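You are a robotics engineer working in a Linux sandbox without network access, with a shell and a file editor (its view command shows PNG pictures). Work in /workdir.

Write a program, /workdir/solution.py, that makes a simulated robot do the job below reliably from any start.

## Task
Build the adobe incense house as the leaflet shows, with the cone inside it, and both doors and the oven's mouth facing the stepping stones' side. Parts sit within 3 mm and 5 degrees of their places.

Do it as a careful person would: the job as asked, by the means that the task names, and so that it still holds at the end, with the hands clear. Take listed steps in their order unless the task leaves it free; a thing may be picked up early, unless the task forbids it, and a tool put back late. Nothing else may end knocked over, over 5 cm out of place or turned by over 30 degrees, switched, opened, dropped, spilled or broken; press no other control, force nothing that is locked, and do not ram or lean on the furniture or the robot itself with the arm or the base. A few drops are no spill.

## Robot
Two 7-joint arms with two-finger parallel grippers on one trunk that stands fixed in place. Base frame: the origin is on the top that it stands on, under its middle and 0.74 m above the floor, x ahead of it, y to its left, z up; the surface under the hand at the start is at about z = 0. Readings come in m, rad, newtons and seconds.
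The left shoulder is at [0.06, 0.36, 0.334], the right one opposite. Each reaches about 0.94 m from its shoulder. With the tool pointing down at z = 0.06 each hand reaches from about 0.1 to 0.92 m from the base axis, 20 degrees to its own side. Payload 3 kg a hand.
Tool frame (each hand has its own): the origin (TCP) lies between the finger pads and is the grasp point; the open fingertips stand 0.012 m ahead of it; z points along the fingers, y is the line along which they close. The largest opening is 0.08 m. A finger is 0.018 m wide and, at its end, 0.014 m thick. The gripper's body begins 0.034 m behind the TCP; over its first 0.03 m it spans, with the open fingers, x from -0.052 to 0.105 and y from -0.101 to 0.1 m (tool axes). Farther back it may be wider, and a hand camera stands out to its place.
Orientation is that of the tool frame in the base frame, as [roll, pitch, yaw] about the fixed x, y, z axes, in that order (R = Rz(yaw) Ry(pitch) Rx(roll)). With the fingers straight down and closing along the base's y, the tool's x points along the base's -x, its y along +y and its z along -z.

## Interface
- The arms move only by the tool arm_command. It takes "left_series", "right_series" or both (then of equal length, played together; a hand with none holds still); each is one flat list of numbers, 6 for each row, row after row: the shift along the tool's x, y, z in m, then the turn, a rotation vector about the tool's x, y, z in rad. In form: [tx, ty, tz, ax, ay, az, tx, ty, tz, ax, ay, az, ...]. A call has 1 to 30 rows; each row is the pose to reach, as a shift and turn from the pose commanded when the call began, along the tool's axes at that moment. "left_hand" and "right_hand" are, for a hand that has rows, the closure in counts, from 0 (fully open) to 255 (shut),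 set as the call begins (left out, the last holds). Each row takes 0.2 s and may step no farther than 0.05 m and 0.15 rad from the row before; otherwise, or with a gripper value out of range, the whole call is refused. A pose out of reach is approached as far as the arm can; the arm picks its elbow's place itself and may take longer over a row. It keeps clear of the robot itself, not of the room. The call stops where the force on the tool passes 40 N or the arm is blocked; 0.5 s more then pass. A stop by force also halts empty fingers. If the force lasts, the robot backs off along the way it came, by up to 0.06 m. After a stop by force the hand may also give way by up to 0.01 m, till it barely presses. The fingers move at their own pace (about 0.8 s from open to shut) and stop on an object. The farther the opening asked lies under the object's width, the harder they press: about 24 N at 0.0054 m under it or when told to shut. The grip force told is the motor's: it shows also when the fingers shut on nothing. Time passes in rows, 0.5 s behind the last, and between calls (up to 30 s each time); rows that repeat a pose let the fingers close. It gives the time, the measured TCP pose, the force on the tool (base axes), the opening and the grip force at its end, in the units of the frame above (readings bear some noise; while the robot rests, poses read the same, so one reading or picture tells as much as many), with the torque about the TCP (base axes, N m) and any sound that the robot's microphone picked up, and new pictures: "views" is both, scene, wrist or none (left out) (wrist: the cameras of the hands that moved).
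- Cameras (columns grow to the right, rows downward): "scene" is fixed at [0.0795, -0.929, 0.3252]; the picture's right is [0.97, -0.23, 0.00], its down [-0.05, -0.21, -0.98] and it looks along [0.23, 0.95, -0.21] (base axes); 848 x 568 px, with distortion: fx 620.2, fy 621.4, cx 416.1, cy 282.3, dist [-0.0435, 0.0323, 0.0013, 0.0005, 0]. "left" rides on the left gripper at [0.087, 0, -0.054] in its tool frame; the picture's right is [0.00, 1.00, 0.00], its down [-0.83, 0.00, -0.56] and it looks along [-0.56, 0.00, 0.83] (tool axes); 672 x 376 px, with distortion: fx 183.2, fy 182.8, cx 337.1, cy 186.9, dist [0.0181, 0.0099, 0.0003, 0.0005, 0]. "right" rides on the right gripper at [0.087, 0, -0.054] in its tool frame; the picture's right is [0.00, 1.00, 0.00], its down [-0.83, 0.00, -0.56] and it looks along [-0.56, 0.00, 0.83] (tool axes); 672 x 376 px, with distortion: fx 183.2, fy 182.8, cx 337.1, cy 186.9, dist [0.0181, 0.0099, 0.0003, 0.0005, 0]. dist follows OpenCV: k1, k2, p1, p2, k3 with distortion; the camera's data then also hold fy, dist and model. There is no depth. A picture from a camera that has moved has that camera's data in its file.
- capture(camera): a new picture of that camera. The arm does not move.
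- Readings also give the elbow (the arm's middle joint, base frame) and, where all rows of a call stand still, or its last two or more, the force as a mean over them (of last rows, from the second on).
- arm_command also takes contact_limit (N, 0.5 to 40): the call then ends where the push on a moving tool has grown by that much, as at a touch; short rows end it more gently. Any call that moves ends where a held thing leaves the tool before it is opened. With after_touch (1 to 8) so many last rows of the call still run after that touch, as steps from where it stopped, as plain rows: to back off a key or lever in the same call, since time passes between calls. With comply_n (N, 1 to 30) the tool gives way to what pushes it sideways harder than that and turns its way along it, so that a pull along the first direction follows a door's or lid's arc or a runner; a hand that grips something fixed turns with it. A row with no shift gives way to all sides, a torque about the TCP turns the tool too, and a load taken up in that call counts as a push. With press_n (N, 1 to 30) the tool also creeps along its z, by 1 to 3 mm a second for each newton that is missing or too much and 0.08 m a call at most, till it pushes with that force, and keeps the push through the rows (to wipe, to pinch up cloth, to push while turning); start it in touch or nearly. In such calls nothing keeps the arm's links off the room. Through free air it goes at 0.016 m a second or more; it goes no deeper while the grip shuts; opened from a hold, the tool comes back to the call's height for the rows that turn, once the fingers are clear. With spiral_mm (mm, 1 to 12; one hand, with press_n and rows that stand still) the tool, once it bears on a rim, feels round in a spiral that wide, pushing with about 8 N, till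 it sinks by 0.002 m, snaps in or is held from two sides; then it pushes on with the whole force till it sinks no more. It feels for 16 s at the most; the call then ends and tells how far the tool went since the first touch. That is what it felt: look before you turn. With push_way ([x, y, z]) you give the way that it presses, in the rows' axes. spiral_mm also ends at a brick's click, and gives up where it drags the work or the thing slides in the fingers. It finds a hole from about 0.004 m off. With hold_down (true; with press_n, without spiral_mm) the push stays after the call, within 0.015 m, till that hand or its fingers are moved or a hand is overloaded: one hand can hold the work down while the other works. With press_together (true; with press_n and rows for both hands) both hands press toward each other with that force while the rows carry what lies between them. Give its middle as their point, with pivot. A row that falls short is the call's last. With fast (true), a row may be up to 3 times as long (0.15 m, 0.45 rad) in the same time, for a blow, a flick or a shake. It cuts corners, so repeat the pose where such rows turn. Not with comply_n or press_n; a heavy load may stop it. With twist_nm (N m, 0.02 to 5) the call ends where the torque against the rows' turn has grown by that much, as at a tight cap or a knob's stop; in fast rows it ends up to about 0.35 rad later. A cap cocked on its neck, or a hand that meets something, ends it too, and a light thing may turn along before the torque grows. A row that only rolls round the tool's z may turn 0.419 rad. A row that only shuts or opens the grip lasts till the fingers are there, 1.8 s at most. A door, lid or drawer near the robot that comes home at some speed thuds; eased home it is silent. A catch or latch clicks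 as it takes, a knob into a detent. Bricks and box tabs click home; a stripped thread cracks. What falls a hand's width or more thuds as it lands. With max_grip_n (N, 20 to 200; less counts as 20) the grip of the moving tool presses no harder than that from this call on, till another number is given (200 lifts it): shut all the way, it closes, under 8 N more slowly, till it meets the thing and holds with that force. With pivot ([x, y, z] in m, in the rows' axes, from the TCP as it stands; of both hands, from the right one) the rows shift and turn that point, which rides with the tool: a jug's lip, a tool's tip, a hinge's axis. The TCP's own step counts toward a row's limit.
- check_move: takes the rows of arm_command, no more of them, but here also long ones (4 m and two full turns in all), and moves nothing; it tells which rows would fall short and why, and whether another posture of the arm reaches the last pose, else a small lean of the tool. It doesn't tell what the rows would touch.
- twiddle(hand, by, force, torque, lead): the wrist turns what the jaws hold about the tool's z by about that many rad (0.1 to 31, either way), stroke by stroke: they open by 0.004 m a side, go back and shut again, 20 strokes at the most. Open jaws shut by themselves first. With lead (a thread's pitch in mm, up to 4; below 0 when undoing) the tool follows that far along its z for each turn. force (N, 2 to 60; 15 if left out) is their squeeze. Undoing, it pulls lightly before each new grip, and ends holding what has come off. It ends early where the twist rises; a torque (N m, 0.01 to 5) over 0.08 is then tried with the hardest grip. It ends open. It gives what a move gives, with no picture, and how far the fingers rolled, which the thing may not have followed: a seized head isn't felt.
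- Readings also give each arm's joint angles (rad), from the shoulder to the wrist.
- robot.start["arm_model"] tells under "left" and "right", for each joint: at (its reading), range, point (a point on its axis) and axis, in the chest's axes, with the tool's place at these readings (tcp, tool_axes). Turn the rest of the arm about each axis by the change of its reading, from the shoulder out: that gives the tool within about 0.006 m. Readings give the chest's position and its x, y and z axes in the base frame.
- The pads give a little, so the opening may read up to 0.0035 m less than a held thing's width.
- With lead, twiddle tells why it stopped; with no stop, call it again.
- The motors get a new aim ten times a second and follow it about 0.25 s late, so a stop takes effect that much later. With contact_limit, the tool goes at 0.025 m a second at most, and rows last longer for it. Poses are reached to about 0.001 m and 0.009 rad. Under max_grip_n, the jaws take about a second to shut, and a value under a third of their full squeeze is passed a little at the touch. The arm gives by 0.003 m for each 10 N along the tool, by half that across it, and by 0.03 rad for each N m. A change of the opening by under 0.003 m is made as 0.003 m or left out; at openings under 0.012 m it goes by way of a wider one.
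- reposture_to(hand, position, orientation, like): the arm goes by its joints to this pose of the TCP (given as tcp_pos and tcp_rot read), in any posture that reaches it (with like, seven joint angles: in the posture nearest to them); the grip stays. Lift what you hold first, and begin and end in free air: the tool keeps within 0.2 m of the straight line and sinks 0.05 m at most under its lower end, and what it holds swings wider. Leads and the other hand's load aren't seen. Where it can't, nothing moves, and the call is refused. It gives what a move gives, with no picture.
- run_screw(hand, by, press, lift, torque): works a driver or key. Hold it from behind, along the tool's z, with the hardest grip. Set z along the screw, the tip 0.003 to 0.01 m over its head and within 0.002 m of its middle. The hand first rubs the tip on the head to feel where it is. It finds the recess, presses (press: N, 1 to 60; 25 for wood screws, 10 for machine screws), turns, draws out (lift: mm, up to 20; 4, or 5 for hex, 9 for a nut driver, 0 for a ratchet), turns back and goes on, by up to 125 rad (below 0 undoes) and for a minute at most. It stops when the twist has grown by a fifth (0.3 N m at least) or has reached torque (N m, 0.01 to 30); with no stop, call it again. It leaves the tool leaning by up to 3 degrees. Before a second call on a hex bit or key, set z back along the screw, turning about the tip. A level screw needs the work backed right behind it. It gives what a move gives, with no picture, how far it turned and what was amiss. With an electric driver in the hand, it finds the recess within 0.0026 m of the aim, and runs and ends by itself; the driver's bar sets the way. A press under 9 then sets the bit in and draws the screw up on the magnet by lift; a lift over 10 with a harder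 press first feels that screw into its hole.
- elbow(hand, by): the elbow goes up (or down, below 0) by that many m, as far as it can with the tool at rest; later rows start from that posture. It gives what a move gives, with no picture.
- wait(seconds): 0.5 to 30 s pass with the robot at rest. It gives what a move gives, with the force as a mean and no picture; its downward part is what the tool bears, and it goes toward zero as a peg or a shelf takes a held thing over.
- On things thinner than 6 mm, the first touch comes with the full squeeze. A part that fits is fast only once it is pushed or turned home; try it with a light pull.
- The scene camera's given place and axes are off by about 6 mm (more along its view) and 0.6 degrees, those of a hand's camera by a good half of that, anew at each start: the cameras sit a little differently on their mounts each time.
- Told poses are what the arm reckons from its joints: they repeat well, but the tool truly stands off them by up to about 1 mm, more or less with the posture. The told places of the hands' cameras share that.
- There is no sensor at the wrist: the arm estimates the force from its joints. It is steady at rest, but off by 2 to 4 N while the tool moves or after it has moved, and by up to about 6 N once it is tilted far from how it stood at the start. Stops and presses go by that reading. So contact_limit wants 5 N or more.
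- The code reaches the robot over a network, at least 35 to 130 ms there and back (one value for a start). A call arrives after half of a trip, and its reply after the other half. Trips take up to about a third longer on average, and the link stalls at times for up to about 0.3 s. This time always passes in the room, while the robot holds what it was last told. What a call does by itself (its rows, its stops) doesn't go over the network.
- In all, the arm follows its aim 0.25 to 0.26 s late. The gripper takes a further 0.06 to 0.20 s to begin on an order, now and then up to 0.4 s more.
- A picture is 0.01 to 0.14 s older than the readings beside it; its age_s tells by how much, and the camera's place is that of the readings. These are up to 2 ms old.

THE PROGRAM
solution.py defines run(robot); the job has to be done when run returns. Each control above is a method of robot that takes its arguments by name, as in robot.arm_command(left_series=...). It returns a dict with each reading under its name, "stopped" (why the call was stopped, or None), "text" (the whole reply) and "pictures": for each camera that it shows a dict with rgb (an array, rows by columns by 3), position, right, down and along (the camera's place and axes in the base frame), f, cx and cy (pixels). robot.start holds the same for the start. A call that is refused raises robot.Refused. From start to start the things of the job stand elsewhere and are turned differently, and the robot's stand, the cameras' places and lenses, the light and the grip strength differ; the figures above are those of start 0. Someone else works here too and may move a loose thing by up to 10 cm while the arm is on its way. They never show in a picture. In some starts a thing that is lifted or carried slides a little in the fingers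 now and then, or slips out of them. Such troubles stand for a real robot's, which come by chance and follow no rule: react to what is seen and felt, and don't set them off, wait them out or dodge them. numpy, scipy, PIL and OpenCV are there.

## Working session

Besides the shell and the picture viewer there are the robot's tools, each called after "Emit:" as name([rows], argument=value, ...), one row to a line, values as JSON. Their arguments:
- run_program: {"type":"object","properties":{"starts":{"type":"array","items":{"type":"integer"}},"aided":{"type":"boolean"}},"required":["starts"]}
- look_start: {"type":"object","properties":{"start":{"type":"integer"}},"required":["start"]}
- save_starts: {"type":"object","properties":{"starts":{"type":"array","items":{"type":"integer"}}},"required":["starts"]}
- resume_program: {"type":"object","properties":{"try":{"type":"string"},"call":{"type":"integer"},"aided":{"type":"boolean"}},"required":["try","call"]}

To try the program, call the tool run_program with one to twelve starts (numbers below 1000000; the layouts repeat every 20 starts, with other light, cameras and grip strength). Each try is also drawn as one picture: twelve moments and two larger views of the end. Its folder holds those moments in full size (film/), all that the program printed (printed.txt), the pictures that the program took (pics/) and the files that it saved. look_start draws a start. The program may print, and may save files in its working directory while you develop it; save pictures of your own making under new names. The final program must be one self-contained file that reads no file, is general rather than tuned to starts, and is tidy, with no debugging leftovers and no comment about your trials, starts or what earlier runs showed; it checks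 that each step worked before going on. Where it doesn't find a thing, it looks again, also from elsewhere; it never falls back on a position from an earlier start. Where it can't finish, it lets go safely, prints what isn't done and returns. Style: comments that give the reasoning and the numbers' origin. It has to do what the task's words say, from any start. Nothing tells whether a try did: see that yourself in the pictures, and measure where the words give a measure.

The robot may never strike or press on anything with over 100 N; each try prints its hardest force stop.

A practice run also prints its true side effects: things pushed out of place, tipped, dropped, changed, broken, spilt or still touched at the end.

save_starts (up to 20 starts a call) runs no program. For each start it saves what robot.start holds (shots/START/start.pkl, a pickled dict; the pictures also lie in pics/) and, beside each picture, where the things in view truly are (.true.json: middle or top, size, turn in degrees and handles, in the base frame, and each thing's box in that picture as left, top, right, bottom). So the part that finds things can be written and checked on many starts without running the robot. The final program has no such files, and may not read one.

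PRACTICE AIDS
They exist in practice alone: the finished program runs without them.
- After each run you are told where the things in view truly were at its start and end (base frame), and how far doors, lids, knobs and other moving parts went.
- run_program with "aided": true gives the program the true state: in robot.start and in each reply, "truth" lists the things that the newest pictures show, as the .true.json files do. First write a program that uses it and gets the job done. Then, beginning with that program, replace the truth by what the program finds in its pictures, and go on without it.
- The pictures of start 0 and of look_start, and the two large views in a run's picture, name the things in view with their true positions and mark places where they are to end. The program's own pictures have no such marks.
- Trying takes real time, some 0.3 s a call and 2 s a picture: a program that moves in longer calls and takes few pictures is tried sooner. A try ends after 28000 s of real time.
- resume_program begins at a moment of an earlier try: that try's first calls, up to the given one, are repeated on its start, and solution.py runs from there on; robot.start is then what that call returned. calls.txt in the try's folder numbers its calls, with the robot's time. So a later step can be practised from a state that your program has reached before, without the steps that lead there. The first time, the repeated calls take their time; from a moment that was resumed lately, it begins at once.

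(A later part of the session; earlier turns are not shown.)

```bash
cd /workdir && cat src/i_job.py
```

```text
# ----------------------------------------------------------------------------
# The job
# ----------------------------------------------------------------------------

# Stances (x, y, z, heading, pitch; m and degrees) from which the left hand's camera covers its half of
# the work area, mirrored for the right. The second round sees it from other sides.
SURVEYS = [[(0.42, 0.47, 0.27, 0, -15), (0.45, 0.28, 0.27, 0, -25), (0.45, 0.09, 0.27, 0, -25),
            (0.27, 0.06, 0.2, 0, -30), (0.29, 0.2, 0.2, -20, -30), (0.36, 0.33, 0.2, -80, -10)],
           [(0.38, 0.42, 0.22, 40, -15), (0.36, 0.22, 0.22, 60, -15), (0.36, 0.02, 0.2, -30, -25),
            (0.3, 0.0, 0.2, -160, -5), (0.34, 0.2, 0.2, -140, -5), (0.38, 0.4, 0.22, -120, -5)]]
# A hand camera's mount is off by some millimetres and about half a degree.
MOUNT_SPREAD = np.r_[[5 * MM] * 3, [0.5 * DEG] * 3]
# Tries at a seat: twice where it is seen, then a play's width aside (mm along and across the hand's heading).
NUDGES = [(0, 0), (0, 0), (-0.8, 0), (0.8, 0), (0, 0.8), (0, -0.8), (-1.6, 0), (1.6, 0)]
# Places for a camera (degrees off the side wanted, distance, height): near and low for a part's front,
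# higher where it is not known what lies about.
FRONT_EYES = [(off, *place) for off in (0, -20, 20, -40, 40, -60, 60)
              for place in ((0.09, 0.085), (0.1, 0.11), (0.12, 0.14), (0.13, 0.18))]
ROUND_EYES = [(off, *place) for off in (0, -20, 20) for place in ((0.11, 0.15), (0.07, 0.185), (0.11, 0.185), (0.16, 0.21))]


class Load:
    """A part in a hand.

    Its pose there is known best from where it stood. The hand's camera cannot tell distance
    to better than a millimetre, so its pictures serve only to follow a change."""

    def __init__(self, part, arm, grasp, at, view, others):
        self.part, self.arm, self.grasp = part, arm, grasp
        self.at = self.seen = at  # In the tool's frame: where it is, and where pictures make it seem to be.
        self.in_sight = True  # The latest picture did not refute that.
        # It swivels about the middle of what the pads cover.
        pad = np.mgrid[-9:10, :1, -6:11].reshape(3, -1).T * MM
        covered = part.shape.distance(apply(inverse(at), pad + (0, grasp.width / 2 - 1.5 * MM, 0))) < 0
        self.pinch = pose(pad[covered].mean(0) if covered.any() else (0, 0, 0))
        self.seen, self.first_support = self.fitted(view, others, (1 * MM, 0.3 * MM, 1 * MM), 0.5 * DEG)
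        print("     held", f"{self.first_support:.2f}", show(self.seen @ inverse(self.at)))  # DEV
        if self.first_support < 0.5:
            raise Trouble(f"the {part.name} does not lie in the hand as it should")

    def stance_for(self, goal):
        return stance_of(goal @ inverse(self.at), self.arm.stance[3])

    def fitted(self, view, others, shifts, spin, drop=0.0, swivel=0.0):
        """The pose in the tool's frame that fits the view, from a start that much lower and turned, and its support.

        It may shift ahead, between the pads and downward, and spin between them."""
        frame = view.tool @ self.pinch @ pose(turn=Y * stance_of(view.tool, 0)[4])
        trial = self.part.moved(frame @ pose(Z * drop, Y * swivel) @ inverse(frame) @ view.tool @ self.seen)
        fit([view], [freedom := Freedom([trial], frame @ pose(Z * drop), shifts, Y * spin)], others)
        # A scrap of outline fits anywhere.
        return inverse(view.tool) @ trial.at, freedom.support * min(freedom.seen / 25, 1)

    def track(self, view, others):
        """Follow the part if it has swivelled or slid; gives the change, in the tool's frame.

        Against another background an outline seems to move by up to a pixel, and some of it fades. So a
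        change has to be clearly better borne out, and a mixed one is tried only where no simple one will do."""
        seen, (points, support) = self.seen, borne_out([view], self.part.moved(view.tool @ self.seen), others)
        tried = [support]  # DEV
        drops, swivels = np.array([0, 5, 10, 16]) * MM, np.array([0, -15, 15]) * DEG
        simple = [(Z * 3 * MM, 0, drop, 0) for drop in drops] + [((0, 0, 0), 6 * DEG, 0, swivel) for swivel in swivels]
        mixed = [((2 * MM, 0.3 * MM, 3 * MM), 6 * DEG, *start) for start in itertools.product(drops, swivels)]
        for share, motions in ((0.85, simple), (0.7, mixed)):
            if support < share * self.first_support:
                trial, own = max((self.fitted(view, others, *motion) for motion in motions), key=lambda result: result[1])
                tried.append(own)  # DEV
                if own > support + 0.25:
                    seen, support = trial, own
        change = seen @ inverse(self.seen)
        print(f"     track #{view.number} {support:.2f}", *[f"{x:.2f}" for x in tried[:5]], "" if seen is self.seen else "MOVED " + show(change))  # DEV
        self.in_sight = support > 0.5 or points < 20
        if self.in_sight:
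            self.at, self.seen = change @ self.at, seen
        self.part.at = view.tool @ self.at
        return change


class Builder:
    def __init__(self, robot):
        self.arms = [Arm(robot, hand) for hand in SIDE]
        self.world = World()
        self.load = None
        self.along_fingers = False  # How the hand that is down has to come back up.
        self.refits = dict.fromkeys(SEATS, 0)  # How often a part was found to sit badly.

    # ---- Getting an overview

    def park_at_start(self):
        """Up and away from the leaflets, then aside; the arm that is already farther aside goes first."""
        for arm in sorted(self.arms, key=lambda arm: -arm.side * arm.stance[1]):
            up = raised(arm.stance, arm.home[2])
            arm.go(up, stance(0.45, *up[1:]), arm.home)
            arm.settle_home()

    def load_of(self, arm):
        return self.load if self.load and self.load.arm is arm else None

    def find_way(self, arm, end, onward=()):
        """A route that is clear of all things and that the arm can follow, and go on from; or None."""
        load = self.load_of(arm)
        obstacles = Obstacles(self.world.apart_from([load.part] if load else []))
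        routes = obstacles.routes(arm.stance, end, arm.opening, load and load.part.moved(load.at))
        return next((way for way in itertools.islice(routes, 4) if arm.can_follow(way + list(onward))), None)

    def go_home(self, arm):
        way = self.find_way(arm, arm.home)
        if not way:
            # From above the leaflets the joints can take their own way.
            way = [raised(arm.stance, 0.14), in_corridor(raised(arm.stance, 0.2), 0.36)]
            way.append(raised(way[-1], arm.home[2]))
        arm.go(*way)
        arm.settle_home()

    def sweep(self, arm, stops):
        views = []
        for x, y, z, heading, pitch in stops:
            arm.go(stance(x, y * arm.side, z, heading * arm.side * DEG, pitch * DEG))
            views.append(arm.look())
        return views

    def calibrate(self, arm, views):
        """Find the plinth, and by three close views of it the camera's true mount; gives those views."""
        _, rough = propose([Overview(view) for view in views], [make("plinth", np.eye(4))], [],
                           WORK_AREA, np.arange(0, 360, 6) * DEG, 1)[0]

        def solve(some_views, at):
            freedom = Freedom([make("plinth", at)], at, (15 * MM, 15 * MM, 0.15 * MM), (0.15 * DEG, 0.15 * DEG, 6 * DEG))
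            fit(some_views, [freedom], reaches=(12, 8, 6, 4, 3, 2, 2), mount_spread=MOUNT_SPREAD)
            return freedom.support, freedom.things[0].at, arm.mount.error

        guesses = []
        for at in (rough, rough @ flat_pose(0, 0, np.pi)):
            arm.mount.error = np.eye(4)
            guesses.append(solve(nearest_views(views, [make("plinth", at)], [], 4) or views, at))
        support, at, arm.mount.error = max(guesses, key=lambda guess: guess[0])
        if support < 0.75:
            return None
        # Over the plinth's middle the hand is clear of all else, if the plinth is well away from the leaflets.
        x, y = np.clip(at[0, 3], 0.19, 0.32), at[1, 3] * arm.side
        arm.go(stance(x, at[1, 3], 0.18, 40 * DEG * arm.side))
        close = self.sweep(arm, [(x, y, 0.1, heading, 0) for heading in (40, -50, -140)])
        arm.go(raised(arm.stance, 0.2))
        support = solve(close, at)[0]
        print("  calibrated", arm.hand, f"{support:.2f}", show(arm.mount.error))  # DEV
        return close if support > 0.85 else None

    def first_survey(self):
        views = []
        for arm in self.arms:
            for attempt in range(4):
                own = self.sweep(arm, SURVEYS[attempt // 2])
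                close = self.calibrate(arm, own)
                arm.go(stance(0.42, 0.3 * arm.side, 0.3), arm.home)
                arm.settle_home()
                if close:
                    views += own + close
                    break
            else:
                raise Trouble("the plinth was not found")
        self.world.update(views)

    def survey(self):
        """Look over the whole table again, from a second side too if something is missing; tells whether all is found."""
        for stops in SURVEYS:
            views = []
            for arm in self.arms:
                if not self.load_of(arm):
                    views += self.sweep(arm, stops)
                    self.go_home(arm)
            self.world.update(views, self.load and self.load.part)
            self.find_strays()
            if self.world.all_found():
                return True
        return False

    def look_round(self, point, eyes=ROUND_EYES, floor=0.127):
        """Views of a place from up to six sides. The floor keeps the fingertips above a long wall that stands on end."""
        views, sides = [], list(np.arange(6) * 60 * DEG)
        for arm in sorted(self.arms, key=lambda arm: -arm.side * point[1]):
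            if len(views) < 4 and not self.load_of(arm):
                arm.grip(FULL_OPENING)
                facing = arm.easiest_heading(point) + np.pi
                for side in sorted(sides, key=lambda side: arm.side * wrap(side - facing)):
                    plan = plan_look([arm], point, side, eyes, floor, self.world)
                    if plan:
                        arm.go(*plan[1])
                        views.append(arm.look())
                        sides.remove(side)
                self.go_home(arm)
        return views

    def find_strays(self):
        """Look closely wherever a part is in doubt, or a missing one may lie."""
        visited = []
        for _ in range(6):
            place = next((place for place in self.world.likely_places()
                          if all(np.linalg.norm((place - other)[:2]) > 0.05 for other in visited)), None)
            if place is None:
                return
            visited.append(place)
            self.world.identify(self.look_round(place), place, self.load and self.load.part)

    def learn_heading(self, part):
        """Look at the part from the side where its front should be, till that is certain; tells whether it is."""
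        # The oven's mouth is its only mark, and has to be seen from close by to be measured.
        sure = part.heading_known or (self.world.judge_heading(part) and part.name != "oven")
        sides = []
        while not sure:
            front = yaw_of(part.at) - np.pi / 2
            untried = [side for side in front + np.array([0, 120, -120, 60, -60, 180]) * DEG
                       if all(abs(wrap(side - other)) > 35 * DEG for other in sides)]
            if not untried:
                return False
            sides.append(untried[0])
            plan = plan_look(self.arms, part.centre, untried[0], FRONT_EYES, 0, self.world, self.world.apart_from([part]))
            if plan:
                arm, way = plan
                arm.grip(FULL_OPENING)
                arm.go(*way[:-1])
                view = arm.look()
                self.world.measure([view], part, False)
                self.world.check_surroundings(view, part)
                if arm.feel(way[-1], 5 * MM):
                    raise Trouble(f"the hand met something beside the {part.name}")
                part.views.append(arm.look())
                self.world.measure(part.views[-1:], part, False)
                sure = self.world.judge_heading(part)
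                if sure and part.name == "oven":
                    toward_eye = apply(inverse(part.at), part.views[-1].eye)
                    sure = abs(np.arctan2(toward_eye[0], -toward_eye[1])) < 65 * DEG
                    self.world.measure(part.views[-1:], part)
                arm.go(way[-2])
                self.go_home(arm)
        part.heading_known = True
        return True

    # ---- Taking a part

    def blockers(self, part):
        """What has to go before a hand can get at a part: loose things, nearest first, then the house from its top."""
        def holds_without(groups):
            return len(pick_options(self.arms, part, Obstacles(world.apart_from(sum(groups, [part])))))

        def away(other):
            return np.linalg.norm(other.centre - part.centre)

        world, built = self.world, self.world.built_from(SEATS[0])
        near = [other for other in world.parts if other.found and other not in built and 0 < away(other) < 0.2]
        gone, enough = [[other] for other in sorted(near, key=away)] + [built], 2 * holds_without([]) + 1
        if holds_without(gone) >= enough:
            for group in gone[::-1]:
                fewer = [other for other in gone if other is not group]
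                gone = fewer if holds_without(fewer) >= enough else gone
            yield from (group[-1] for group in gone)

    def move_aside(self, part):
        """Take a part and set it on open table, more upright if it has fallen; tells whether it could."""
        plan = plan_transfer(self.arms, [part], spots_aside(self.arms, part, self.world), self.world)
        if plan:
            self.take(*plan)
            self.set_aside()
        return bool(plan)

    def slide_out(self, part):
        """Push a part along the table to where there is more room round it; tells whether it could."""
        plan = part not in self.world.seated.values() and plan_push(self.arms, part, self.world)
        if plan:
            arm, way, stroke = plan
            arm.go(*way[:-1])
            arm.grip(0)
            part.in_doubt = True
            if not self.world.shown([arm.look()], part):
                raise Trouble(f"the {part.name} is not where it was seen")
            if arm.feel(way[-1], 5 * MM):
                raise Trouble(f"the hand met something beside the {part.name}")
            arm.feel(way[-1] + stroke, 5 * MM)
            self.world.release(part)
            part.at = pose(arm.stance[:3] - way[-1][:3]) @ part.at
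            back = arm.stance - 3 * MM * unit(stroke)
            arm.go(back, raised(back, 0.11), step=8 * MM)
            self.go_home(arm)
            self.find_strays()
        return bool(plan)
< truncated lines 287-320 >
... and all(obstacles.hand_gap(step, arm.opening) > 12 * MM for step in steps_along(here, [at], 0.02, 0.15))):
                arm.go(at)
                view = arm.look()
                arm.go(here)
                return [view]
        return []

    def take(self, part, arm, grasp, way):
        def target():
            return stance_of(part.at @ grasp.tool, arm.stance[3])

        world, with_heading = self.world, grasp.turning or part.name not in SEEM_ROUND
        arm.grip(grasp.wide)
        arm.go(*way)
        views = [arm.look()]
        world.measure(views, part, with_heading)
        world.check_surroundings(views[0], part)
        views += self.side_views(arm, part)
        world.measure(views, part, with_heading)
        hover, lift = grasp.hover(target()), target() + part.lift * RISE
        if not arm.can_follow([hover, target(), lift, grasp.lifted_clear(lift, part.moved(inverse(grasp.tool)))]):
            raise Trouble(f"the {part.name} is out of the {arm.hand} arm's reach")
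        self.along_fingers = grasp.along_fingers
        arm.go(hover)
        if arm.feel(target(), 5 * MM):
            raise Trouble(f"the hand met something on its way down to the {part.name}")
        world.measure(views + [arm.look()], part, with_heading)
        arm.trim(target())
        # Closing centres the part between the pads; the rest of the offset stays.
        off = (inverse(arm.tool) @ part.at @ grasp.tool)[:3, 3] * (1, 0, 1)
        arm.grip(0)
        print("   grip", part.name, arm.opening, arm.reply[arm.hand + "_grip_force"], arm.reply[arm.hand + "_wrist_force"])  # DEV
        part.in_doubt = True
        # The pads give by up to 3.5 mm.
        if not -4.5 * MM < arm.opening - grasp.width < 2 * MM:
            raise Trouble(f"the fingers closed to {arm.opening / MM:.1f} mm on the {part.name}")
        self.load = load = Load(part, arm, grasp, pose(off) @ inverse(grasp.tool), arm.look(), world.apart_from([part]))
        world.release(part)
        part.views, part.in_doubt = [], False
        self.along_fingers &= not grasp.turning
        arm.go(arm.stance + part.lift * RISE, step=4 * MM)
        arm.go(grasp.lifted_clear(arm.stance, part.moved(load.at)), step=20 * MM)
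        self.along_fingers = False

    # ---- Setting a part down

    def carry(self, goals):
        """Bring the load over the easiest of some goals; gives its pose there, or None if none is in reach."""
        load, arm = self.load, self.load.arm
        placing = Placing(goals, Obstacles(self.world.apart_from([load.part])))
        options = list(placing.options(arm, load.part, load.grasp, inverse(load.at)))
        attempts = Attempts([cost + abs(place[3] - arm.stance[3]) / np.pi for cost, _, place in options], 12)
        for attempt in attempts:
            _, goal, place = options[attempt]
            way = self.find_way(arm, over_place(load.part.moved(load.at), place, self.world), [place])
            if way:
                arm.go(*way)
                return goal
            attempts.shun([arm] * len(options), [option[2] for option in options])
        return None

    def line_up(self, seat=None):
        """Measure how the load lies in the hand, and where its seat is; gives the view and the load's change."""
        load, world = self.load, self.world
        view = load.arm.look()
        change = load.track(view, world.apart_from([load.part]))
        if seat and not load.in_sight:
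            raise Trouble(f"the {load.part.name} does not lie in the hand as it should")
        if seat and load.part.at[2, 3] > world.goal(seat)[2, 3] + seat.depth:
            world.measure_house(view)
            world.measure_guides(view, seat)
        elif seat:
            # Lower down, little of the plinth is in view, and the load may be pushing the guides aside.
            record("low", view, world, [])  # DEV
            world.check_house(view, world.guides(seat))
        return view, change

    def bring_over(self, seat):
        """Carry the load over its seat; gives the turn with which it goes in, or None if it cannot be set in from this hold."""
        for _ in range(3):
            goal = self.carry(self.world.goals(seat))
            if goal is None:
                break
            turn = inverse(self.world.goal(seat)) @ goal
            if np.allclose(self.line_up(seat)[1], np.eye(4)):
                return turn
        return None

    def seat_load(self, seat, turn):
        """Lower the load into its seat, and where it catches on the rim, raise it and try a little aside."""
        load, arm, world = self.load, self.load.arm, self.world

        def over_seat(height):
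            aside = apply(flat_pose(0, 0, arm.stance[3]), (*nudge, 0)) * MM + world.plinth.at[:3, 1] * give_way
            return load.stance_for(pose(aside + (0, 0, height)) @ world.goal(seat) @ turn)

        # A short wall goes down between the long ones, which topple if they are pushed 2 mm at the foot.
        # Higher up they only lean, so it stops twice to see that, and gives way.
        between_walls = seat.kind == "short wall"
        stops, nudges = ([30 * MM, 10 * MM], NUDGES[1:6]) if between_walls else ([], NUDGES[1:])
        nudge, give_way, upright, caught = NUDGES[0], 0.0, None, False
        height = seat.depth + 4 * MM
        arm.go(raised(over_seat(height), arm.stance[2]))
        if arm.feel(over_seat(height), 5 * MM):
            raise Trouble(f"the {seat.name} met something above its place")
        while nudges or not caught:
            view, change = self.line_up(seat)
            if caught:
                # The rim has tipped up the side that caught on it, if the part has swivelled at all.
                side = np.sign(change[0, 2]) * (abs(change[0, 2]) > 1.5 * DEG)
                nudge = nudges.pop(np.argmin([rank - 4 * side * along for rank, (along, _) in enumerate(nudges)]))
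            if between_walls:
                spread = world.wall_spread(view)
                upright = spread if upright is None else upright
                lean = spread - upright
                print("     lean", lean * 1000)  # DEV
                # Two walls that seem to lean the same way show only the camera's error.
                pushed = min(lean.max(), lean.sum())
                if pushed > 1 * MM:
                    give_way += (1, -1)[lean.argmax()] * (pushed * (height + 2 * MM) / (60 * MM) + 0.4 * MM)
                    give_way = np.clip(give_way, -1.5 * MM, 1.5 * MM)
            arm.trim(over_seat(height))
            aim = next((stop for stop in stops if stop < height - 5 * MM), -1.5 * MM)
            arm.feel(over_seat(aim), 2.5 * MM if aim > 0 else 1 * MM)
            left = arm.stance[2] - over_seat(0)[2]
            print(f"   lowered {seat.name}: {left / MM:.1f} mm left", nudge, f"{give_way / MM:.1f}")  # DEV
            # On its seat's rim a part stands 6 mm high at least; after a slide in the fingers its height may be 3 mm off.
            if left < (3.8 * MM if between_walls else min(0.63 * seat.depth, 6 * MM)):
                return
            caught = left > aim + 3 * MM
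            height = left + 3 * MM if caught else aim
            if caught:
                arm.go(over_seat(height), step=2 * MM)
        raise Trouble(f"the {seat.name} does not go in")

    def let_go(self, at, base, lift):
        """Open the fingers, which lets the part settle to the pose `at`, and rise."""
        load, arm, part = self.load, self.load.arm, self.load.part
        part.at, part.level, part.base, part.lift = at, at[2, 3], base, lift
        arm.grip(load.grasp.loose)
        self.load = None
        arm.go(raised(arm.stance, arm.stance[2] + 40 * MM, load.grasp.turning), step=5 * MM)

    def set_aside(self):
        """Set the load on open table, to be taken anew."""
        load, arm, part, world = self.load, self.load.arm, self.load.part, self.world
        goal = self.carry(spots_aside(self.arms, part, world))
        if goal is None:
            raise Trouble(f"there is no free spot for the {part.name}")
        view = self.line_up()[0]
        world.check_surroundings(view, part)
        if not world.is_bare([view], part, apply(goal, part.shape.centre)):
            raise Trouble(f"something is on the spot meant for the {part.name}")
        arm.feel(load.stance_for(lifted(goal, 12 * MM)), 5 * MM)
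        self.line_up()
        # A part that has slid in the fingers unseen touches down early.
        arm.feel(load.stance_for(lifted(goal, -3 * MM)), 1 * MM)
        if arm.stance[2] - load.stance_for(goal)[2] > (12 * MM if load.in_sight else part.shape.radius):
            raise Trouble(f"the {part.name} met something above the table")
        held = arm.tool @ load.at
        if load.grasp.turning or not load.in_sight or tilt_of(held) > 5 * DEG:
            self.let_go(held, None, FREE_LIFT)
            part.in_doubt = True
        else:
            self.let_go(flat_pose(*held[:2, 3], yaw_of(held)), None, FREE_LIFT)
            part.heading_known &= part.name != "oven"
            part.views = [arm.look()]
            world.measure(part.views, part, part.name not in SEEM_ROUND)
        self.go_home(arm)
        if part.in_doubt:
            self.find_strays()

    def measure_seated(self, view, part):
        world = self.world
        world.measure_house(view, [part])
        # A part that went all the way down lies within its seat's play, which is large only along a beam.
        shifts = np.array([2 if part.name == "beam" else 0.7, 0.7, 0.3]) * MM
        turns = np.array([1, 1, 0 if part.name in SEEM_ROUND else 2]) * DEG
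        freedom = refit([view], [part], world.apart_from([part]), part.at @ pose(part.shape.centre), shifts, turns)
        record("seated", view, world, [freedom])  # DEV
        if freedom.support < 0.5:
            part.in_doubt = True
            raise Trouble(f"the {part.name} is not seen in its place")

    def measure_twist(self, part):
        """A part that seems round to the hand's camera may have twisted in the fingers unseen: look at its front."""
        before, part.heading_known = part.at, False
        twist = yaw_of(part.at @ inverse(before)) if self.learn_heading(part) else 0
        # The position is known better from before, when it was measured in one picture with the plinth.
        part.at, part.heading_known = before @ flat_pose(0, 0, twist), True

    def check_seat(self, arm, seat, part):
        """Take the part as seated if it is seen to be; otherwise it stays loose, to be set in anew."""
        world = self.world
        self.measure_seated(arm.look(), part)
        self.go_home(arm)
        if part.name in SEEM_ROUND and part.name in LOOK_ALIKE_WAYS:
            self.measure_twist(part)
        print(f"   seated {seat.name}: {world.misfit(seat, part):.2f}", show(inverse(world.plinth.at @ seat.at) @ part.at))  # DEV
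        # The first tries leave a margin for the measurement's error.
        if world.misfit(seat, part) < (0.75 if self.refits[seat] < 2 else 1):
            world.seated[seat.name] = part
        else:
            self.refits[seat] += 1
            print(f"The {seat.name} sits too far off its place; setting it in anew.")

    # ---- The leaflet's steps

    def advance(self, seat):
        """Take a part and set it in the seat, or else aside."""
        if self.load:
            return self.set_aside()
        self.fetch(seat)
        if not self.load:
            return
        turn = self.bring_over(seat)
        if turn is None:
            return self.set_aside()
        load, arm, part = self.load, self.load.arm, self.load.part
        self.seat_load(seat, turn)
        held = arm.tool @ load.at
        self.let_go(flat_pose(*held[:2, 3], yaw_of(held), self.world.goal(seat)[2, 3]), self.world.plinth, seat.depth + 5 * MM)
        self.check_seat(arm, seat, part)
        if not self.world.open_seats():
            # A last look over the whole; whatever has left its seat is set in again.
            self.survey()

    def withdraw(self, arm):
        """Back out of wherever the hand is. An empty one goes on home."""
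        load = self.load_of(arm)
        if load and arm.opening < load.grasp.width - 4.5 * MM:
            print(f"The {load.part.name} has slipped out of the fingers.")
            load.part.at = arm.tool @ load.at
            self.world.lose(load.part)
            self.load = load = None
        if not arm.at_home:
            if not load and arm.reply[arm.hand + "_grip_force"] > 5:
                arm.grip(min(arm.opening + 8 * MM, FULL_OPENING))
            if arm.stance[2] < 0.17:
                low = arm.stance + FREE_LIFT * RISE
                arm.go(low, raised(low, max(0.11, low[2] + 0.02), self.along_fingers), step=8 * MM)
            self.along_fingers = False
            if not load:
                self.go_home(arm)

    def recover(self, first_try):
        """Back out, put the load down and look over everything anew; tells whether all is found.

        Where it is unsure what lies about, the load waits in the hand."""
        for arm in self.arms:
            self.withdraw(arm)
        if self.load and first_try and not self.world.plinth.in_doubt:
            self.set_aside()
        if self.load:
            self.go_home(self.load.arm)
            self.load.part.at = self.load.arm.tool @ self.load.at
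        return self.survey()

    def build(self):
        self.park_at_start()
        self.first_survey()
        patience, troubles = dict.fromkeys(SEATS, 24), int(not self.world.all_found())
        while self.world.open_seats() and patience[self.world.open_seats()[0]] > 0:
            seat = self.world.open_seats()[0]
            patience[seat] -= 1
            print("==", seat.name, max(arm.reply["time_s"] for arm in self.arms))  # DEV
            try:
                if not troubles:
                    self.advance(seat)
                elif not self.recover(troubles == 1):
                    patience[seat] -= 6
                troubles = 0
            except Trouble as trouble:
                print(f"Looking again: {trouble}.")
                patience[seat] -= 1
                troubles += 1
                for arm in self.arms:
                    arm.setbacks += [] if arm.at_home else [arm.stance]

    def leave(self):
        """Put down what is still held, and take the hands away."""
        for _ in range(4):
            try:
                for arm in self.arms:
                    self.withdraw(arm)
                if self.load:
                    self.set_aside()
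                return
            except Trouble as trouble:
                print(f"While clearing away: {trouble}.")


def run(robot):
    builder = Builder(robot)
    try:
        builder.build()
    except Trouble as trouble:
        print(f"Giving up: {trouble}.")
    builder.leave()
    missing = [seat.name for seat in builder.world.open_seats()]
    print("Not done: " + ", ".join(missing) + "." if missing else "The house is built.")
```

```bash
cd /workdir && sed -n 283,325p src/i_job.py && cat src/g_plan.py
```

```text
            arm.go(back, raised(back, 0.11), step=8 * MM)
            self.go_home(arm)
            self.find_strays()
        return bool(plan)

    def make_way(self, parts):
        """Get one of these parts into the open, or else take away what hems one in; tells whether it could."""
        return (any(map(self.move_aside, parts)) or any(map(self.slide_out, parts))
                or any(self.move_aside(other) for part in parts for other in self.blockers(part)))

    def fetch(self, seat):
        """Take the seat's part in a hold that serves there, or else do one step toward that.

        Parts that have fallen are stood up before all else. Where a part has left its seat, those of later steps come off."""
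        world = self.world
        if not world.plinth.found:
            raise Trouble("the plinth was not found")
        if self.make_way(world.strays(seat.kind)):
            return
        if not world.loose(seat.kind):
            raise Trouble(f"the {seat.kind} was not found")
        if self.make_way(world.built_from(seat)[-1:]):
            return
        parts = [part for part in world.loose(seat.kind) if part.upright]
        plan = parts and all(map(self.learn_heading, parts)) and plan_transfer(self.arms, parts, world.goals(seat), world, True)
        if plan:
            self.take(*plan)
        elif not self.make_way(parts):
            raise Trouble(f"no arm can take the {seat.kind} where it is")

    def side_views(self, arm, part):
        """A view from about a quarter turn aside, where there is room: it tells the distance that a first view cannot."""
        here, obstacles = arm.stance, Obstacles(self.world.apart_from([]))
        options = [stance(*part.centre[:2], here[2], here[3] + turn * DEG, pitch * DEG)
                   for turn in (80, -80, 55, -55) for pitch in (0, -15)]
        for at in sorted(options, key=lambda at: arm.strain(at) - abs(at[3] - here[3]) / (10 * DEG)):
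            if (arm.strain(at) < np.inf and arm.can_follow([at, here])
                    and all(obstacles.hand_gap(step, arm.opening) > 12 * MM for step in steps_along(here, [at], 0.02, 0.15))):
                arm.go(at)
                view = arm.look()
                arm.go(here)
                return [view]
        return []


# ----------------------------------------------------------------------------
# Planning: grasps, clearances and routes
# ----------------------------------------------------------------------------

def in_corridor(at, farthest):
    """The stance, moved out from the arms' feet and the mast, and back to `farthest` from the leaflets."""
    nearest = 0.35 - 0.18 * min(((abs(at[1]) - 0.36) / 0.3) ** 2, 1)
    return stance(np.clip(at[0], nearest, farthest), *at[1:])


# A finger may brush a beam, which has bevelled edges and play in its notches.
BEAM_CORE = Shape([block((-52, 52), (-3, 3), (0, 10), "timber")])


class Obstacles:
    """Fixed things, the robot's own body and the table, to measure clearances against."""

    def __init__(self, things, body=KEEP_OUT):
        self.solids = [(apply(thing.at, piece.points), piece.planes @ inverse(thing.at)) for thing in [*things, *body]
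                       for piece in (BEAM_CORE if thing.name == "beam" else thing.shape).pieces]
        self.low = np.array([points.min(0) for points, _ in self.solids])
        self.high = np.array([points.max(0) for points, _ in self.solids])

    def gap(self, things, least=20 * MM, table=True):
        """The least clearance of some things, up to `least`. Face planes give a safe lower bound."""
        for thing in things:
            for piece in thing.shape.pieces:
                points = apply(thing.at, piece.points)
                if table:
                    least = min(least, points[:, 2].min())
                apart = np.maximum(self.low - points.max(0), points.min(0) - self.high).max(1)
                for number in np.nonzero(apart < least)[0]:
                    other_points, other_planes = self.solids[number]
                    planes = piece.planes @ inverse(thing.at)
                    least = min(least, max(apart[number],
                                           ((points @ other_planes[:, :3].T).min(0) + other_planes[:, 3]).max(),
                                           ((other_points @ planes[:, :3].T).min(0) + planes[:, 3]).max()))
        return least

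    def hand_gap(self, at, opening, load=None):
        """The clearance of a whole hand, and of its load (a thing in the tool's frame)."""
        tool = tool_at(at)
        carried = [load.moved(tool @ load.at)] if load else []
        return self.gap(hand_things(tool, opening) + [Thing("hand", FITTINGS, tool)] + carried)

    def crowding(self, at, opening, along_fingers=False, part=None, finger_margin=1 * MM):
        """The cost of coming down to a stance: 0 with room to spare, infinite with none.

        The fingers may touch the part, the rest of the hand may not."""
        finger_gap, hand_gap = 4 * MM, 16 * MM
        for rise in (0, 0.012, 0.03, 0.055, 0.085):
            tool = tool_at(raised(at, at[2] + rise, along_fingers))
            palm, *fingers = hand_things(tool, opening)
            rest = [palm, Thing("hand", FITTINGS, tool)]
            finger_gap, hand_gap = self.gap(fingers, finger_gap), self.gap(rest, hand_gap)
            if part and not rise:
                hand_gap = Obstacles([part]).gap(rest, hand_gap)
            if finger_gap < finger_margin or hand_gap < 4 * MM:
                return np.inf
        return (4 * MM - finger_gap) / (1.5 * MM) + (16 * MM - hand_gap) / (4 * MM)

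    def routes(self, start, end, opening, load=None):
        """Clear ways up, across and down again, lowest first."""
        needed = max(0.8 * min(self.hand_gap(at, opening, load) for at in (start, end)), 3 * MM)
        # At 0.18 m a carried wall clears the house; at 0.34 m it clears the leaflets.
        for height, farthest, slanting in itertools.product((0.18, 0.25, 0.34), (1.0, 0.36), (True, False)):
            first, last = raised(start, height), raised(end, height)
            way = [in_corridor(at, farthest) for at in [first] + steps_along(first, [last], 0.15, 1.2)]
            if slanting and np.allclose([way[0], way[-1]], [first, last]):
                continue
            if not slanting:
                way = [first] + way + [last]
            checked = steps_along(start, way + [end], 0.02, 0.15) if slanting else steps_along(first, way, 0.02, 0.15)
            if all(self.hand_gap(at, opening, load) > needed for at in checked):
                way = [start] + way + [end]
                yield [at for before, at in zip(way, way[1:]) if not np.allclose(before, at)] or [end]


OPEN_TABLE = Obstacles([])


class Grasp:
    """The tool's pose in a part's frame, the width held, and the openings before and after."""

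    def __init__(self, tool, width, wide, loose, cost, along_fingers, exact=False, turning=False):
        self.tool, self.cost = tool, cost
        self.width, self.wide, self.loose = width * MM, wide * MM, loose * MM
        self.along_fingers = along_fingers  # The way that the hand comes and goes; otherwise straight down and up.
        self.exact = exact  # It keeps the part well enough in place to set it into a seat.
        self.turning = turning  # It serves to turn a fallen part over.

    def hover(self, at):
        """The stance for a first look: fingertips above every loose part, and well above this stance."""
        return raised(at, max(0.11, at[2] + 0.045), self.along_fingers)

    def lifted_clear(self, at, load):
        """The stance in which the lift ends. A fallen part goes straight up, out of whatever it lies among."""
        if self.turning:
            return at + (0.085 - load.moved(tool_at(at) @ load.at).points[:, 2].min()).clip(0.03) * RISE
        return self.hover(at)


def upright_grasp(kind, x, floor, heading, pitch, width, spare, cost):
    # The finger's end is 12 mm ahead of the tool's origin and reaches 9.3 mm to each side.
    tip = 12 * np.array([abs(np.sin(pitch)), np.cos(pitch)]) + 9.3 * np.array([np.cos(pitch), abs(np.sin(pitch))])
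    # At a beam's end the fingers reach no farther in than upright ones would. Laid far over, they reach just
    # past the part's middle, which keeps the hand off what it leans away from; a round part may creep out then.
    laid_over = not -40 * DEG < pitch < 28 * DEG
    reach = 9.3 if abs(x) > 40 else 6.5 if laid_over else tip[0]
    back = np.sign(pitch) * (tip[0] - reach)
    tool = tool_at(stance((x - back * np.cos(heading)) * MM, -back * np.sin(heading) * MM, (floor + tip[1]) * MM, heading, pitch))
    # Between two beams there is room only for the least step that the jaws can make.
    return Grasp(tool, width, width + 2 * spare, width + (3.3 if spare < 6 else 6), cost,
                 abs(pitch) > 20 * DEG and "wall" not in kind, exact=not (laid_over and kind in SEEM_ROUND))


ANY_WAY, TWO_WAYS, CROSSWAYS = range(0, 360, 15), (0, 180), (90, 270)
# A pad may lie right across the oven's mouth, but not on one edge of it.
OVEN_WAYS = [angle for angle in ANY_WAY if angle % 180 not in (15, 165)]
WALL_HOLDS = [(0, 37, TWO_WAYS, 10, 6, 0), (0, 52, TWO_WAYS, 10, 6, 3)]
# Where to hold each part: x, height of the fingertips, headings, width, the spare room for each finger on the
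# way down (mm, degrees), and a cost. The free holds keep the fingertips a millimetre or more above the rim of
# the part's seat; the dear ones are for getting a part out of a tight spot.
HOLDS = {
    "holder": [(0, 8.5, ANY_WAY, 32.2, 10, 0), (0, 3.5, ANY_WAY, 32.2, 5, 4)],
    "cone": [(0, 10, ANY_WAY, 14.6, 10, 0), (0, 4, ANY_WAY, 14.6, 5, 4)],
    "door wall": WALL_HOLDS,
    "plain wall": WALL_HOLDS,
    "short wall": WALL_HOLDS + [(0, 45, CROSSWAYS, 54, 5, 4)],
    # Beside a short wall there is no room for a finger, but the beams' ends stand out of the house.
    # A beam that points away from the camera is mostly hidden by the fingers.
    "beam": [(0, 2.5, TWO_WAYS, 10, 5, 0), (49, 1, [0], 10, 5, 0), (-49, 1, [180], 10, 5, 0),
             (49, 1, [180], 10, 5, 2), (-49, 1, [0], 10, 5, 2), (0, 2.5, TWO_WAYS, 10, 1.7, 6)],
    "roof": [(BLOCK_AT[0], 10.5, range(0, 360, 90), 18, 8, 0), (0, 1.5, TWO_WAYS, 54, 6, 4)],
    "room": [(0, 12.5, CROSSWAYS, 42, 10, 0), (0, 21.5, TWO_WAYS, 36, 10, 0), (0, 21.5, CROSSWAYS, 42, 5, 2)],
    "chimney": [(0, 7, ANY_WAY, 22.2, 10, 0), (0, 18, ANY_WAY, 21.4, 5, 3)],
    "oven": [(0, 9.5, OVEN_WAYS, 41.8, 10, 0), (0, 16, OVEN_WAYS, 41.8, 5, 3)],
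    "cactus": [(0, 42, TWO_WAYS, 13, 10, 0), (0, 60, range(0, 360, 30), 13, 6, 5)],
}
# The steepest pitches are for parts close to an arm's foot. Negative ones tip the camera up, out of the way.
GRASPS = {kind: [upright_grasp(kind, x, floor, heading * DEG, pitch * DEG, width, spare, cost)
                 for x, floor, headings, width, spare, cost in holds
                 for heading in headings for pitch in (0, -6, 6, -12, 12, -18, 18, -24, 24, 30, -36, 36, -45, -53)]
          for kind, holds in HOLDS.items()}

RADIAL = list(circle(0, 0, 0, 1, 24)[:-1])
LONG_WALL_PINCHES = [([Z], 60.7, (-46, 46), 0, 36.4), ([Z], 66.7, (-13, 13), 0, 33.4),
                     ([Y], 10, (-46, -13, 13, 46), 0, (16, 36, 57))]
# Where a fallen part can be pinched: closing lines, width, and the x, y and z of points between the pads (mm).
PINCHES = {
    "holder": [(RADIAL[:12], 32.2, 0, 0, (5, 8, 11)), ([Z], 15.8, (-12, 12), 0, 8)],
    "cone": [(RADIAL[:12], 14.6, 0, 0, (7, 11, 14.5))],
    "door wall": LONG_WALL_PINCHES,
    "plain wall": LONG_WALL_PINCHES,
    "short wall": [([X], 54, 0, 0, (16, 36, 57)), ([Z], 66.7, 0, 0, 33.4), ([Y], 10, (-17, 0, 17), 0, (16, 36, 57))],
    "beam": [([Y, Z], 10, (-45, -25, 0, 25, 45), 0, 5)],
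    "roof": [([Y], 54, (-37, 0, 37), 0, 3.3), ([Z], 6.6, (-38, 5, 38), (-20, 20), 3.3), ([X, Y], 18, -18, 0, 15)],
    "room": [([X], 42, 0, (-9, 0, 9), (8, 16, 24)), ([Y], 36, (-12, 0, 12), 0, (8, 16, 24)),
             ([Z], 32.5, (-14, 14), (-10, 10), 16.3)],
    "chimney": [(RADIAL[:12], 22.2, 0, 0, (7, 12, 17))],
    "oven": [(RADIAL[:12], 41.8, 0, 0, (8, 13, 17))],
    "cactus": [([X], 33, 0, 0, 46), ([Y], 13, 0, 0, (42, 58)), (RADIAL[:12], 25.8, 0, 0, 12), (RADIAL[3:10], 13, 0, 0, 62)],
}
# Where such a point may lie on the pad (the tool's x and z in mm), and a cost: near its corner it may work loose.
PAD_SPOTS = [(0, 3, 0), (0, 8, 0.5), (5, 7.5, 1.5), (-5, 7.5, 1.5), (6.5, 9.3, 3), (-6.5, 9.3, 3)]
LONG_WALL_RESTS = [([Z], 0, 0), ([X, -X], 1, 0), ([Y, -Y], 2, 20)]
# How a part can rest: which of its axes may point up, how many quarter turns that is from upright, and
# the tilt (degrees) from which it settles so, at about 60 % of its tipping angle. The roof cannot stand
# on edge, so it is leaned over and let down.
RESTS = {
    "holder": [([Z], 0, 36), (RADIAL, 1, 14), ([-Z], 2, 36)],
    "cone": [([Z], 0, 20), (RADIAL, 1, 20)],
    "door wall": LONG_WALL_RESTS,
    "plain wall": LONG_WALL_RESTS,
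    "short wall": [([Z], 0, 0), ([X, -X], 1, 0), ([Y, -Y], 1, 20)],
    "beam": [([Y, -Y, Z, -Z], 0, 10)],
    "roof": [([Z], 0, 75), ([-Z], 2, 20)],
    "room": [([Z], 0, 26), ([X, -X, Y, -Y], 1, 22), ([-Z], 2, 26)],
    "chimney": [([Z], 0, 24), (RADIAL, 1, 26), ([-Z], 2, 22)],
    "oven": [([Z], 0, 30), (RADIAL, 1, 10)],
    "cactus": [([Z], 0, 16), ([Y, -Y], 1, 20)],
}


def releases(part, hold, opening):
    """The two best (cost, pose over the origin) in which a part can be let go on a table, with the tool at `hold`."""
    found = []
    for ups, turns_left, slack in RESTS[part.name]:
        for down in -np.array(ups) @ hold[:3, :3]:
            resting = np.arctan2(down[0], down[2])
            for share in (0, 0.5, 0.75, 1) if slack else [0]:
                pitch = np.sign(resting) * max(abs(resting) - share * slack * DEG, 0)
                if abs(down[1]) < 0.1 and abs(pitch) < 60 * DEG:
                    load = part.moved(tool_at(stance(0, 0, 0, 0, pitch)) @ inverse(hold))
                    at = stance(0.5, 0, -load.points[:, 2].min(), 0, pitch)
                    cost = 30 * turns_left + 3 * share + OPEN_TABLE.crowding(at, opening, True, finger_margin=0.5 * MM) / 2
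                    found.append((cost, pose((*-load.centre[:2], at[2])) @ load.at))
    return sorted((option for option in found if option[0] < np.inf), key=lambda option: option[0])[:2]


def turning_grasps(part):
    """Grasps for a part that lies anyhow, with the hand swung about each closing line that is level enough."""
    for lines, width, *places in PINCHES[part.name]:
        lines = np.array(lines) @ part.at[:3, :3].T
        lines = lines[np.abs(lines[:, 2]) < min(np.abs(lines[:, 2]).min() + 0.1, 0.8)]
        points = apply(part.at, np.array(list(itertools.product(*map(np.atleast_1d, places)))) * MM)
        for line, swing in itertools.product(np.vstack([lines, -lines]), (0, -15, 15, -27, 27, -36, 36, -45, 45, -50, -55)):
            tool = tool_at(stance(0, 0, 0, np.arctan2(-line[0], line[1]), 0, np.arcsin(line[2]))) @ pose(turn=Y * swing * DEG)
            for point, (x, z, cost) in itertools.product(points, PAD_SPOTS):
                tool[:3, 3] = point - tool[:3, :3] @ (x * MM, 0, z * MM)
                # Far from its middle a part hangs heavily on the pads' friction.
                yield Grasp(inverse(part.at) @ tool, width, min(width + 14, 80), min(width + 12, 80),
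                            cost + np.linalg.norm(point - part.centre) / (30 * MM), True, turning=True)


def pick_options(arms, part, obstacles, grasps=None):
    """(cost, arm, grasp, stance) for each way to take the part where it stands."""
    options = []
    for grasp in grasps or (GRASPS[part.name] if part.upright else turning_grasps(part)):
        stances = [(arm, arm.stance_for(part.at @ grasp.tool)) for arm in arms]
        strains = [max(arm.strain(at), arm.strain(grasp.hover(at))) for arm, at in stances]
        if min(strains) < np.inf:
            cost = grasp.cost + obstacles.crowding(stances[0][1], grasp.wide, grasp.along_fingers, part)
            if grasp.turning and cost < np.inf:
                cost += min((release[0] for release in releases(part, grasp.tool, grasp.loose)), default=np.inf)
            options += [(cost + strain, arm, grasp, at) for strain, (arm, at) in zip(strains, stances)]
    return [option for option in options if option[0] < np.inf]


class Placing:
    """The costs of setting a part down at any of some goals, each given as (own cost, pose)."""

    def __init__(self, goals, obstacles):
        self.goals, self.obstacles, self.known = goals, obstacles, {}

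    def options(self, arm, part, grasp, hold):
        """(cost, the part's pose, stance) for an arm whose tool is at `hold` in the part's frame."""
        attitudes = releases(part, hold, grasp.loose) if grasp.turning else [(0, np.eye(4))]
        for (own_cost, goal), (release_cost, attitude) in itertools.product(self.goals, attitudes):
            tool = goal @ attitude @ hold
            # For a round part many holds and goals come to the same tool pose.
            key = arm.hand, grasp.loose, (tool.round(4) + 0.0).tobytes()
                at = arm.stance_for(tool)
                cost = max(arm.strain(at), arm.strain(raised(at, at[2] + 0.06, grasp.turning)))
                if cost < np.inf:
                    cost += self.obstacles.crowding(at, grasp.loose, grasp.turning, finger_margin=0.5 * MM)
                self.known[key] = cost, at
            cost, at = self.known[key]
            if cost < np.inf:
                yield own_cost + release_cost + cost, goal @ attitude, at


def spots_aside(arms, part, world):
    """Goals on open table. For the part that is next to be placed, the cost of taking it on from there counts too."""
    spots, seat = world.free_spots(part), next(iter(world.open_seats()), None)
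    if not (seat and seat.kind == part.name and part.upright):
        return spots
    obstacles = Obstacles(world.apart_from([part]))
    placing = Placing(world.goals(seat), obstacles)
    holds = sorted(((cost, arm, grasp) for arm in arms for grasp in GRASPS[part.name] if grasp.exact
                    for cost, _, _ in placing.options(arm, part, grasp, grasp.tool)), key=lambda hold: hold[0] + hold[2].cost)
    return [(cost + 2 * min([20] + [more + pick[0] for more, arm, grasp in holds[:30]
                                    for pick in pick_options([arm], part.moved(spot), obstacles, [grasp])]), spot)
            for cost, spot in spots]


class Attempts:
    """Options by rising cost. One that proves out of reach makes those with like stances dearer."""

    def __init__(self, costs, limit):
        self.costs, self.limit = np.array(costs, float), limit

    def __iter__(self):
        for _ in range(self.limit):
            if np.isfinite(self.costs).any():
                self.last = self.costs.argmin()
                self.costs[self.last] = np.inf
                yield self.last

    def shun(self, arms, stances, hopeless=True):
        share = np.array([arm is arms[self.last] for arm in arms]) * likeness(np.array(stances), stances[self.last])
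        self.costs += np.where(hopeless & (share > 0.9999), np.inf, 2 * share)


def plan_transfer(arms, parts, goals, world, exact=False):
    """The part, arm, grasp and route to it, such that the arm can then also set it on one of the goals."""
    placing = Placing(goals, Obstacles(world.apart_from(parts if len(parts) == 1 else [])))
    obstacles = {part: Obstacles(world.apart_from([part])) for part in parts}
    picks = [(*option, part) for part in parts for option in pick_options(arms, part, obstacles[part]) if option[2].exact >= exact]
    # Where there are many goals, one of the cheapest holds will suit one of them.
    options = [(cost + more + abs(place[3] - pick[3]) / np.pi, part, arm, grasp, pick, place)
               for cost, arm, grasp, pick, part in sorted(picks, key=lambda option: option[0])[:6000 // max(len(goals), 1)]
               for more, _, place in placing.options(arm, part, grasp, grasp.tool)]
    if not options:
        return None
    costs, _, users, _, picks, places = zip(*options)
    attempts, approaches = Attempts(costs, 70), {}
    for number in attempts:
        cost, part, arm, grasp, pick, place = options[number]
        load, lift = part.moved(inverse(grasp.tool)), pick + part.lift * RISE
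        top = grasp.lifted_clear(lift, load)
        if (part, arm, grasp) not in approaches:
            way = next(obstacles[part].routes(arm.stance, grasp.hover(pick), grasp.wide), None)
            leaving = [load.moved(tool_at(at) @ load.at) for at in steps_along(lift, [top], 8 * MM, 1)]
            # A fallen part may rub along what it has been leaning on.
            clear = way and obstacles[part].gap(leaving) > (-3 if grasp.turning else 1) * MM
            approaches[part, arm, grasp] = way if clear and arm.can_follow(way + [pick, lift, top]) else None
        way = approaches[part, arm, grasp]
        if not way:
            attempts.shun(users, picks)
            continue
        onward = next(obstacles[part].routes(top, over_place(load, place, world), grasp.width, load), None)
        if onward and arm.can_follow(way + onward + [place]):
            print("  plan", part.name, arm.hand, f"cost {cost:.1f}", show(pick), show(place), len(way), len(onward), f"{onward[-2][2]:.2f}")  # DEV
            return part, arm, grasp, way
        attempts.shun(users, places, hopeless=False)
    return None


def over_place(load, place, world):
    """The stance for a first look at a place: with the load above the whole house, which may have been moved."""
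    foot = load.moved(tool_at(place) @ load.at).points[:, 2].min()
    top = max(item.points[:, 2].max() for item in world.group(world.plinth))
    return place + max(top - foot + 12 * MM, 45 * MM) * RISE


def slides(part, obstacles):
    """Each way in which a part can slide to where it has more room, with the (cost, length) of such slides."""
    def room(shift):
        return obstacles.gap([part.moved(pose(shift) @ part.at)], 70 * MM, table=False)

    now = room((0, 0, 0))
    # A part that is sunk in a slot cannot slide; any other may rub along what it leans on.
    for way in RADIAL if now > -4 * MM else []:
        options = []
        for length in np.arange(10, 150, 10) * MM:
            then, (x, y, _) = room(way * length), part.centre + way * length
            if then < min(now, 0) - 1.5 * MM:
                break
            if then > max(now, 0) + 8 * MM:
                options.append(((70 * MM - then) / (8 * MM) + length / (50 * MM) + np.hypot(x - 0.32, y / 2) / 0.08, length))
        if options:
            yield way, sorted(options)


def pushing_stances(part, way):
    """(cost, stance) of shut fingers 4 mm behind a part, low enough to catch 3 mm of its side."""
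    def gap(at):
        return solid.gap(hand_things(tool_at(at), 0)[1:], 0.1, table=False)

    solid, ahead = Obstacles([part], ()), stance(*way)
    # The fingertips pass 2 mm over the table, the beams' board or one of the thicker bases.
    for floor, aside, turn, pitch in itertools.product(
            np.array([2, 8, 17.5]) * MM, (0, -0.25, 0.25), np.arange(0, 360, 45) * DEG, np.array([0, -20, 20, -35]) * DEG):
        x, y, _ = part.centre + part.shape.radius * (aside * np.cross(Z, way) - way) - 30 * MM * way
        at = stance(x, y, floor + (12 * np.cos(pitch) + 9.3 * abs(np.sin(pitch))) * MM, np.arctan2(way[1], way[0]) + turn, pitch)
        for _ in range(4):
            at += (gap(at) - 4 * MM) * ahead
        if gap(at + 3 * MM * RISE + 8 * MM * ahead) < 0:
            # Off its middle, or with an edge of the fingers, the part is apt to turn away.
            yield floor / (4 * MM) + 6 * abs(aside) + abs(np.sin(2 * turn)), at


def plan_push(arms, part, world):
    """An arm, its route to behind a part, and the stroke with which its shut fingers slide that into the open; or None."""
    obstacles, options = Obstacles(world.apart_from([part])), []
    for way, lengths in slides(part, obstacles):
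        lengths = [option for option in lengths if world.is_bare(world.views, part, part.centre + way * option[1])]
        for cost, at in pushing_stances(part, way) if lengths else []:
            cost += obstacles.crowding(at, 0, part=part)
            free = 0
            while cost < np.inf and free < 0.15 and obstacles.hand_gap(at + stance(*way * (free + 10 * MM)), 0) > 1 * MM:
                free += 10 * MM
            for more, length in [option for option in lengths if option[1] < free][:3]:
                stroke = stance(*way * (length + 4 * MM))
                more += obstacles.crowding(at + stroke, 0)
                for arm in arms:
                    start = arm.stance_for(tool_at(at))
                    strain = max(map(arm.strain, (start, start + stroke, raised(start, 0.11))))
                    options.append((cost + more + strain, arm, start, stroke))
    attempts = Attempts([option[0] for option in options], 40)
    for number in attempts:
        cost, arm, start, stroke = options[number]
        way = next(obstacles.routes(arm.stance, raised(start, 0.11), 0), None)
        if way and arm.can_follow(way + [start, start + stroke, raised(start + stroke, 0.11)]):
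            print("  push plan", part.name, arm.hand, f"cost {cost:.1f}", show(start), show(stroke), len(options))  # DEV
            return arm, way + [start], stroke
        attempts.shun(*list(zip(*options))[1:3])
    return None


def plan_look(arms, point, side, eyes, floor, world, hiding=()):
    """An arm and its route to a view of a point from one side (a base-frame angle), or None.

    The camera may stand at any of the eyes (degrees off that side, distance, height), with the tool above the floor."""
    obstacles = Obstacles(world.apart_from([]))
    hiding = list(hiding) + BODY + [thing for thing in world.apart_from([]) if thing.name == "leaflet"]
    options = []
    for arm, (off, distance, height), pitch in itertools.product(arms, eyes, (0, 20, -20)):
        angle = side + off * DEG
        eye = np.r_[point[:2] + distance * np.array([np.cos(angle), np.sin(angle)]), height]
        tool = tool_at(stance(0, 0, 0, angle + np.pi, pitch * DEG))
        tool[:3, 3] = eye - (tool @ arm.mount.told)[:3, 3]
        at = arm.stance_for(tool)
        cost = max(arm.strain(at), arm.strain(raised(at, 0.11))) + abs(off) / 15 + np.hypot(distance, height) / 0.02
        if cost < np.inf and at[2] > floor and cast(hiding, eye, unit(point - eye)[None])[0][0] > np.linalg.norm(point - eye):
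            options.append((cost + 2 * obstacles.crowding(at, FULL_OPENING, finger_margin=3.9 * MM), arm, at))
    attempts = Attempts([option[0] for option in options], 15)
    for number in attempts:
        cost, arm, at = options[number]
        way = next(obstacles.routes(arm.stance, raised(at, 0.11), FULL_OPENING), None)
        if way and arm.can_follow(way + [at]):
            print("  look plan", arm.hand, f"cost {cost:.1f}", show(at))  # DEV
            return arm, way + [at]
        attempts.shun(*list(zip(*options))[1:])
    return None
```

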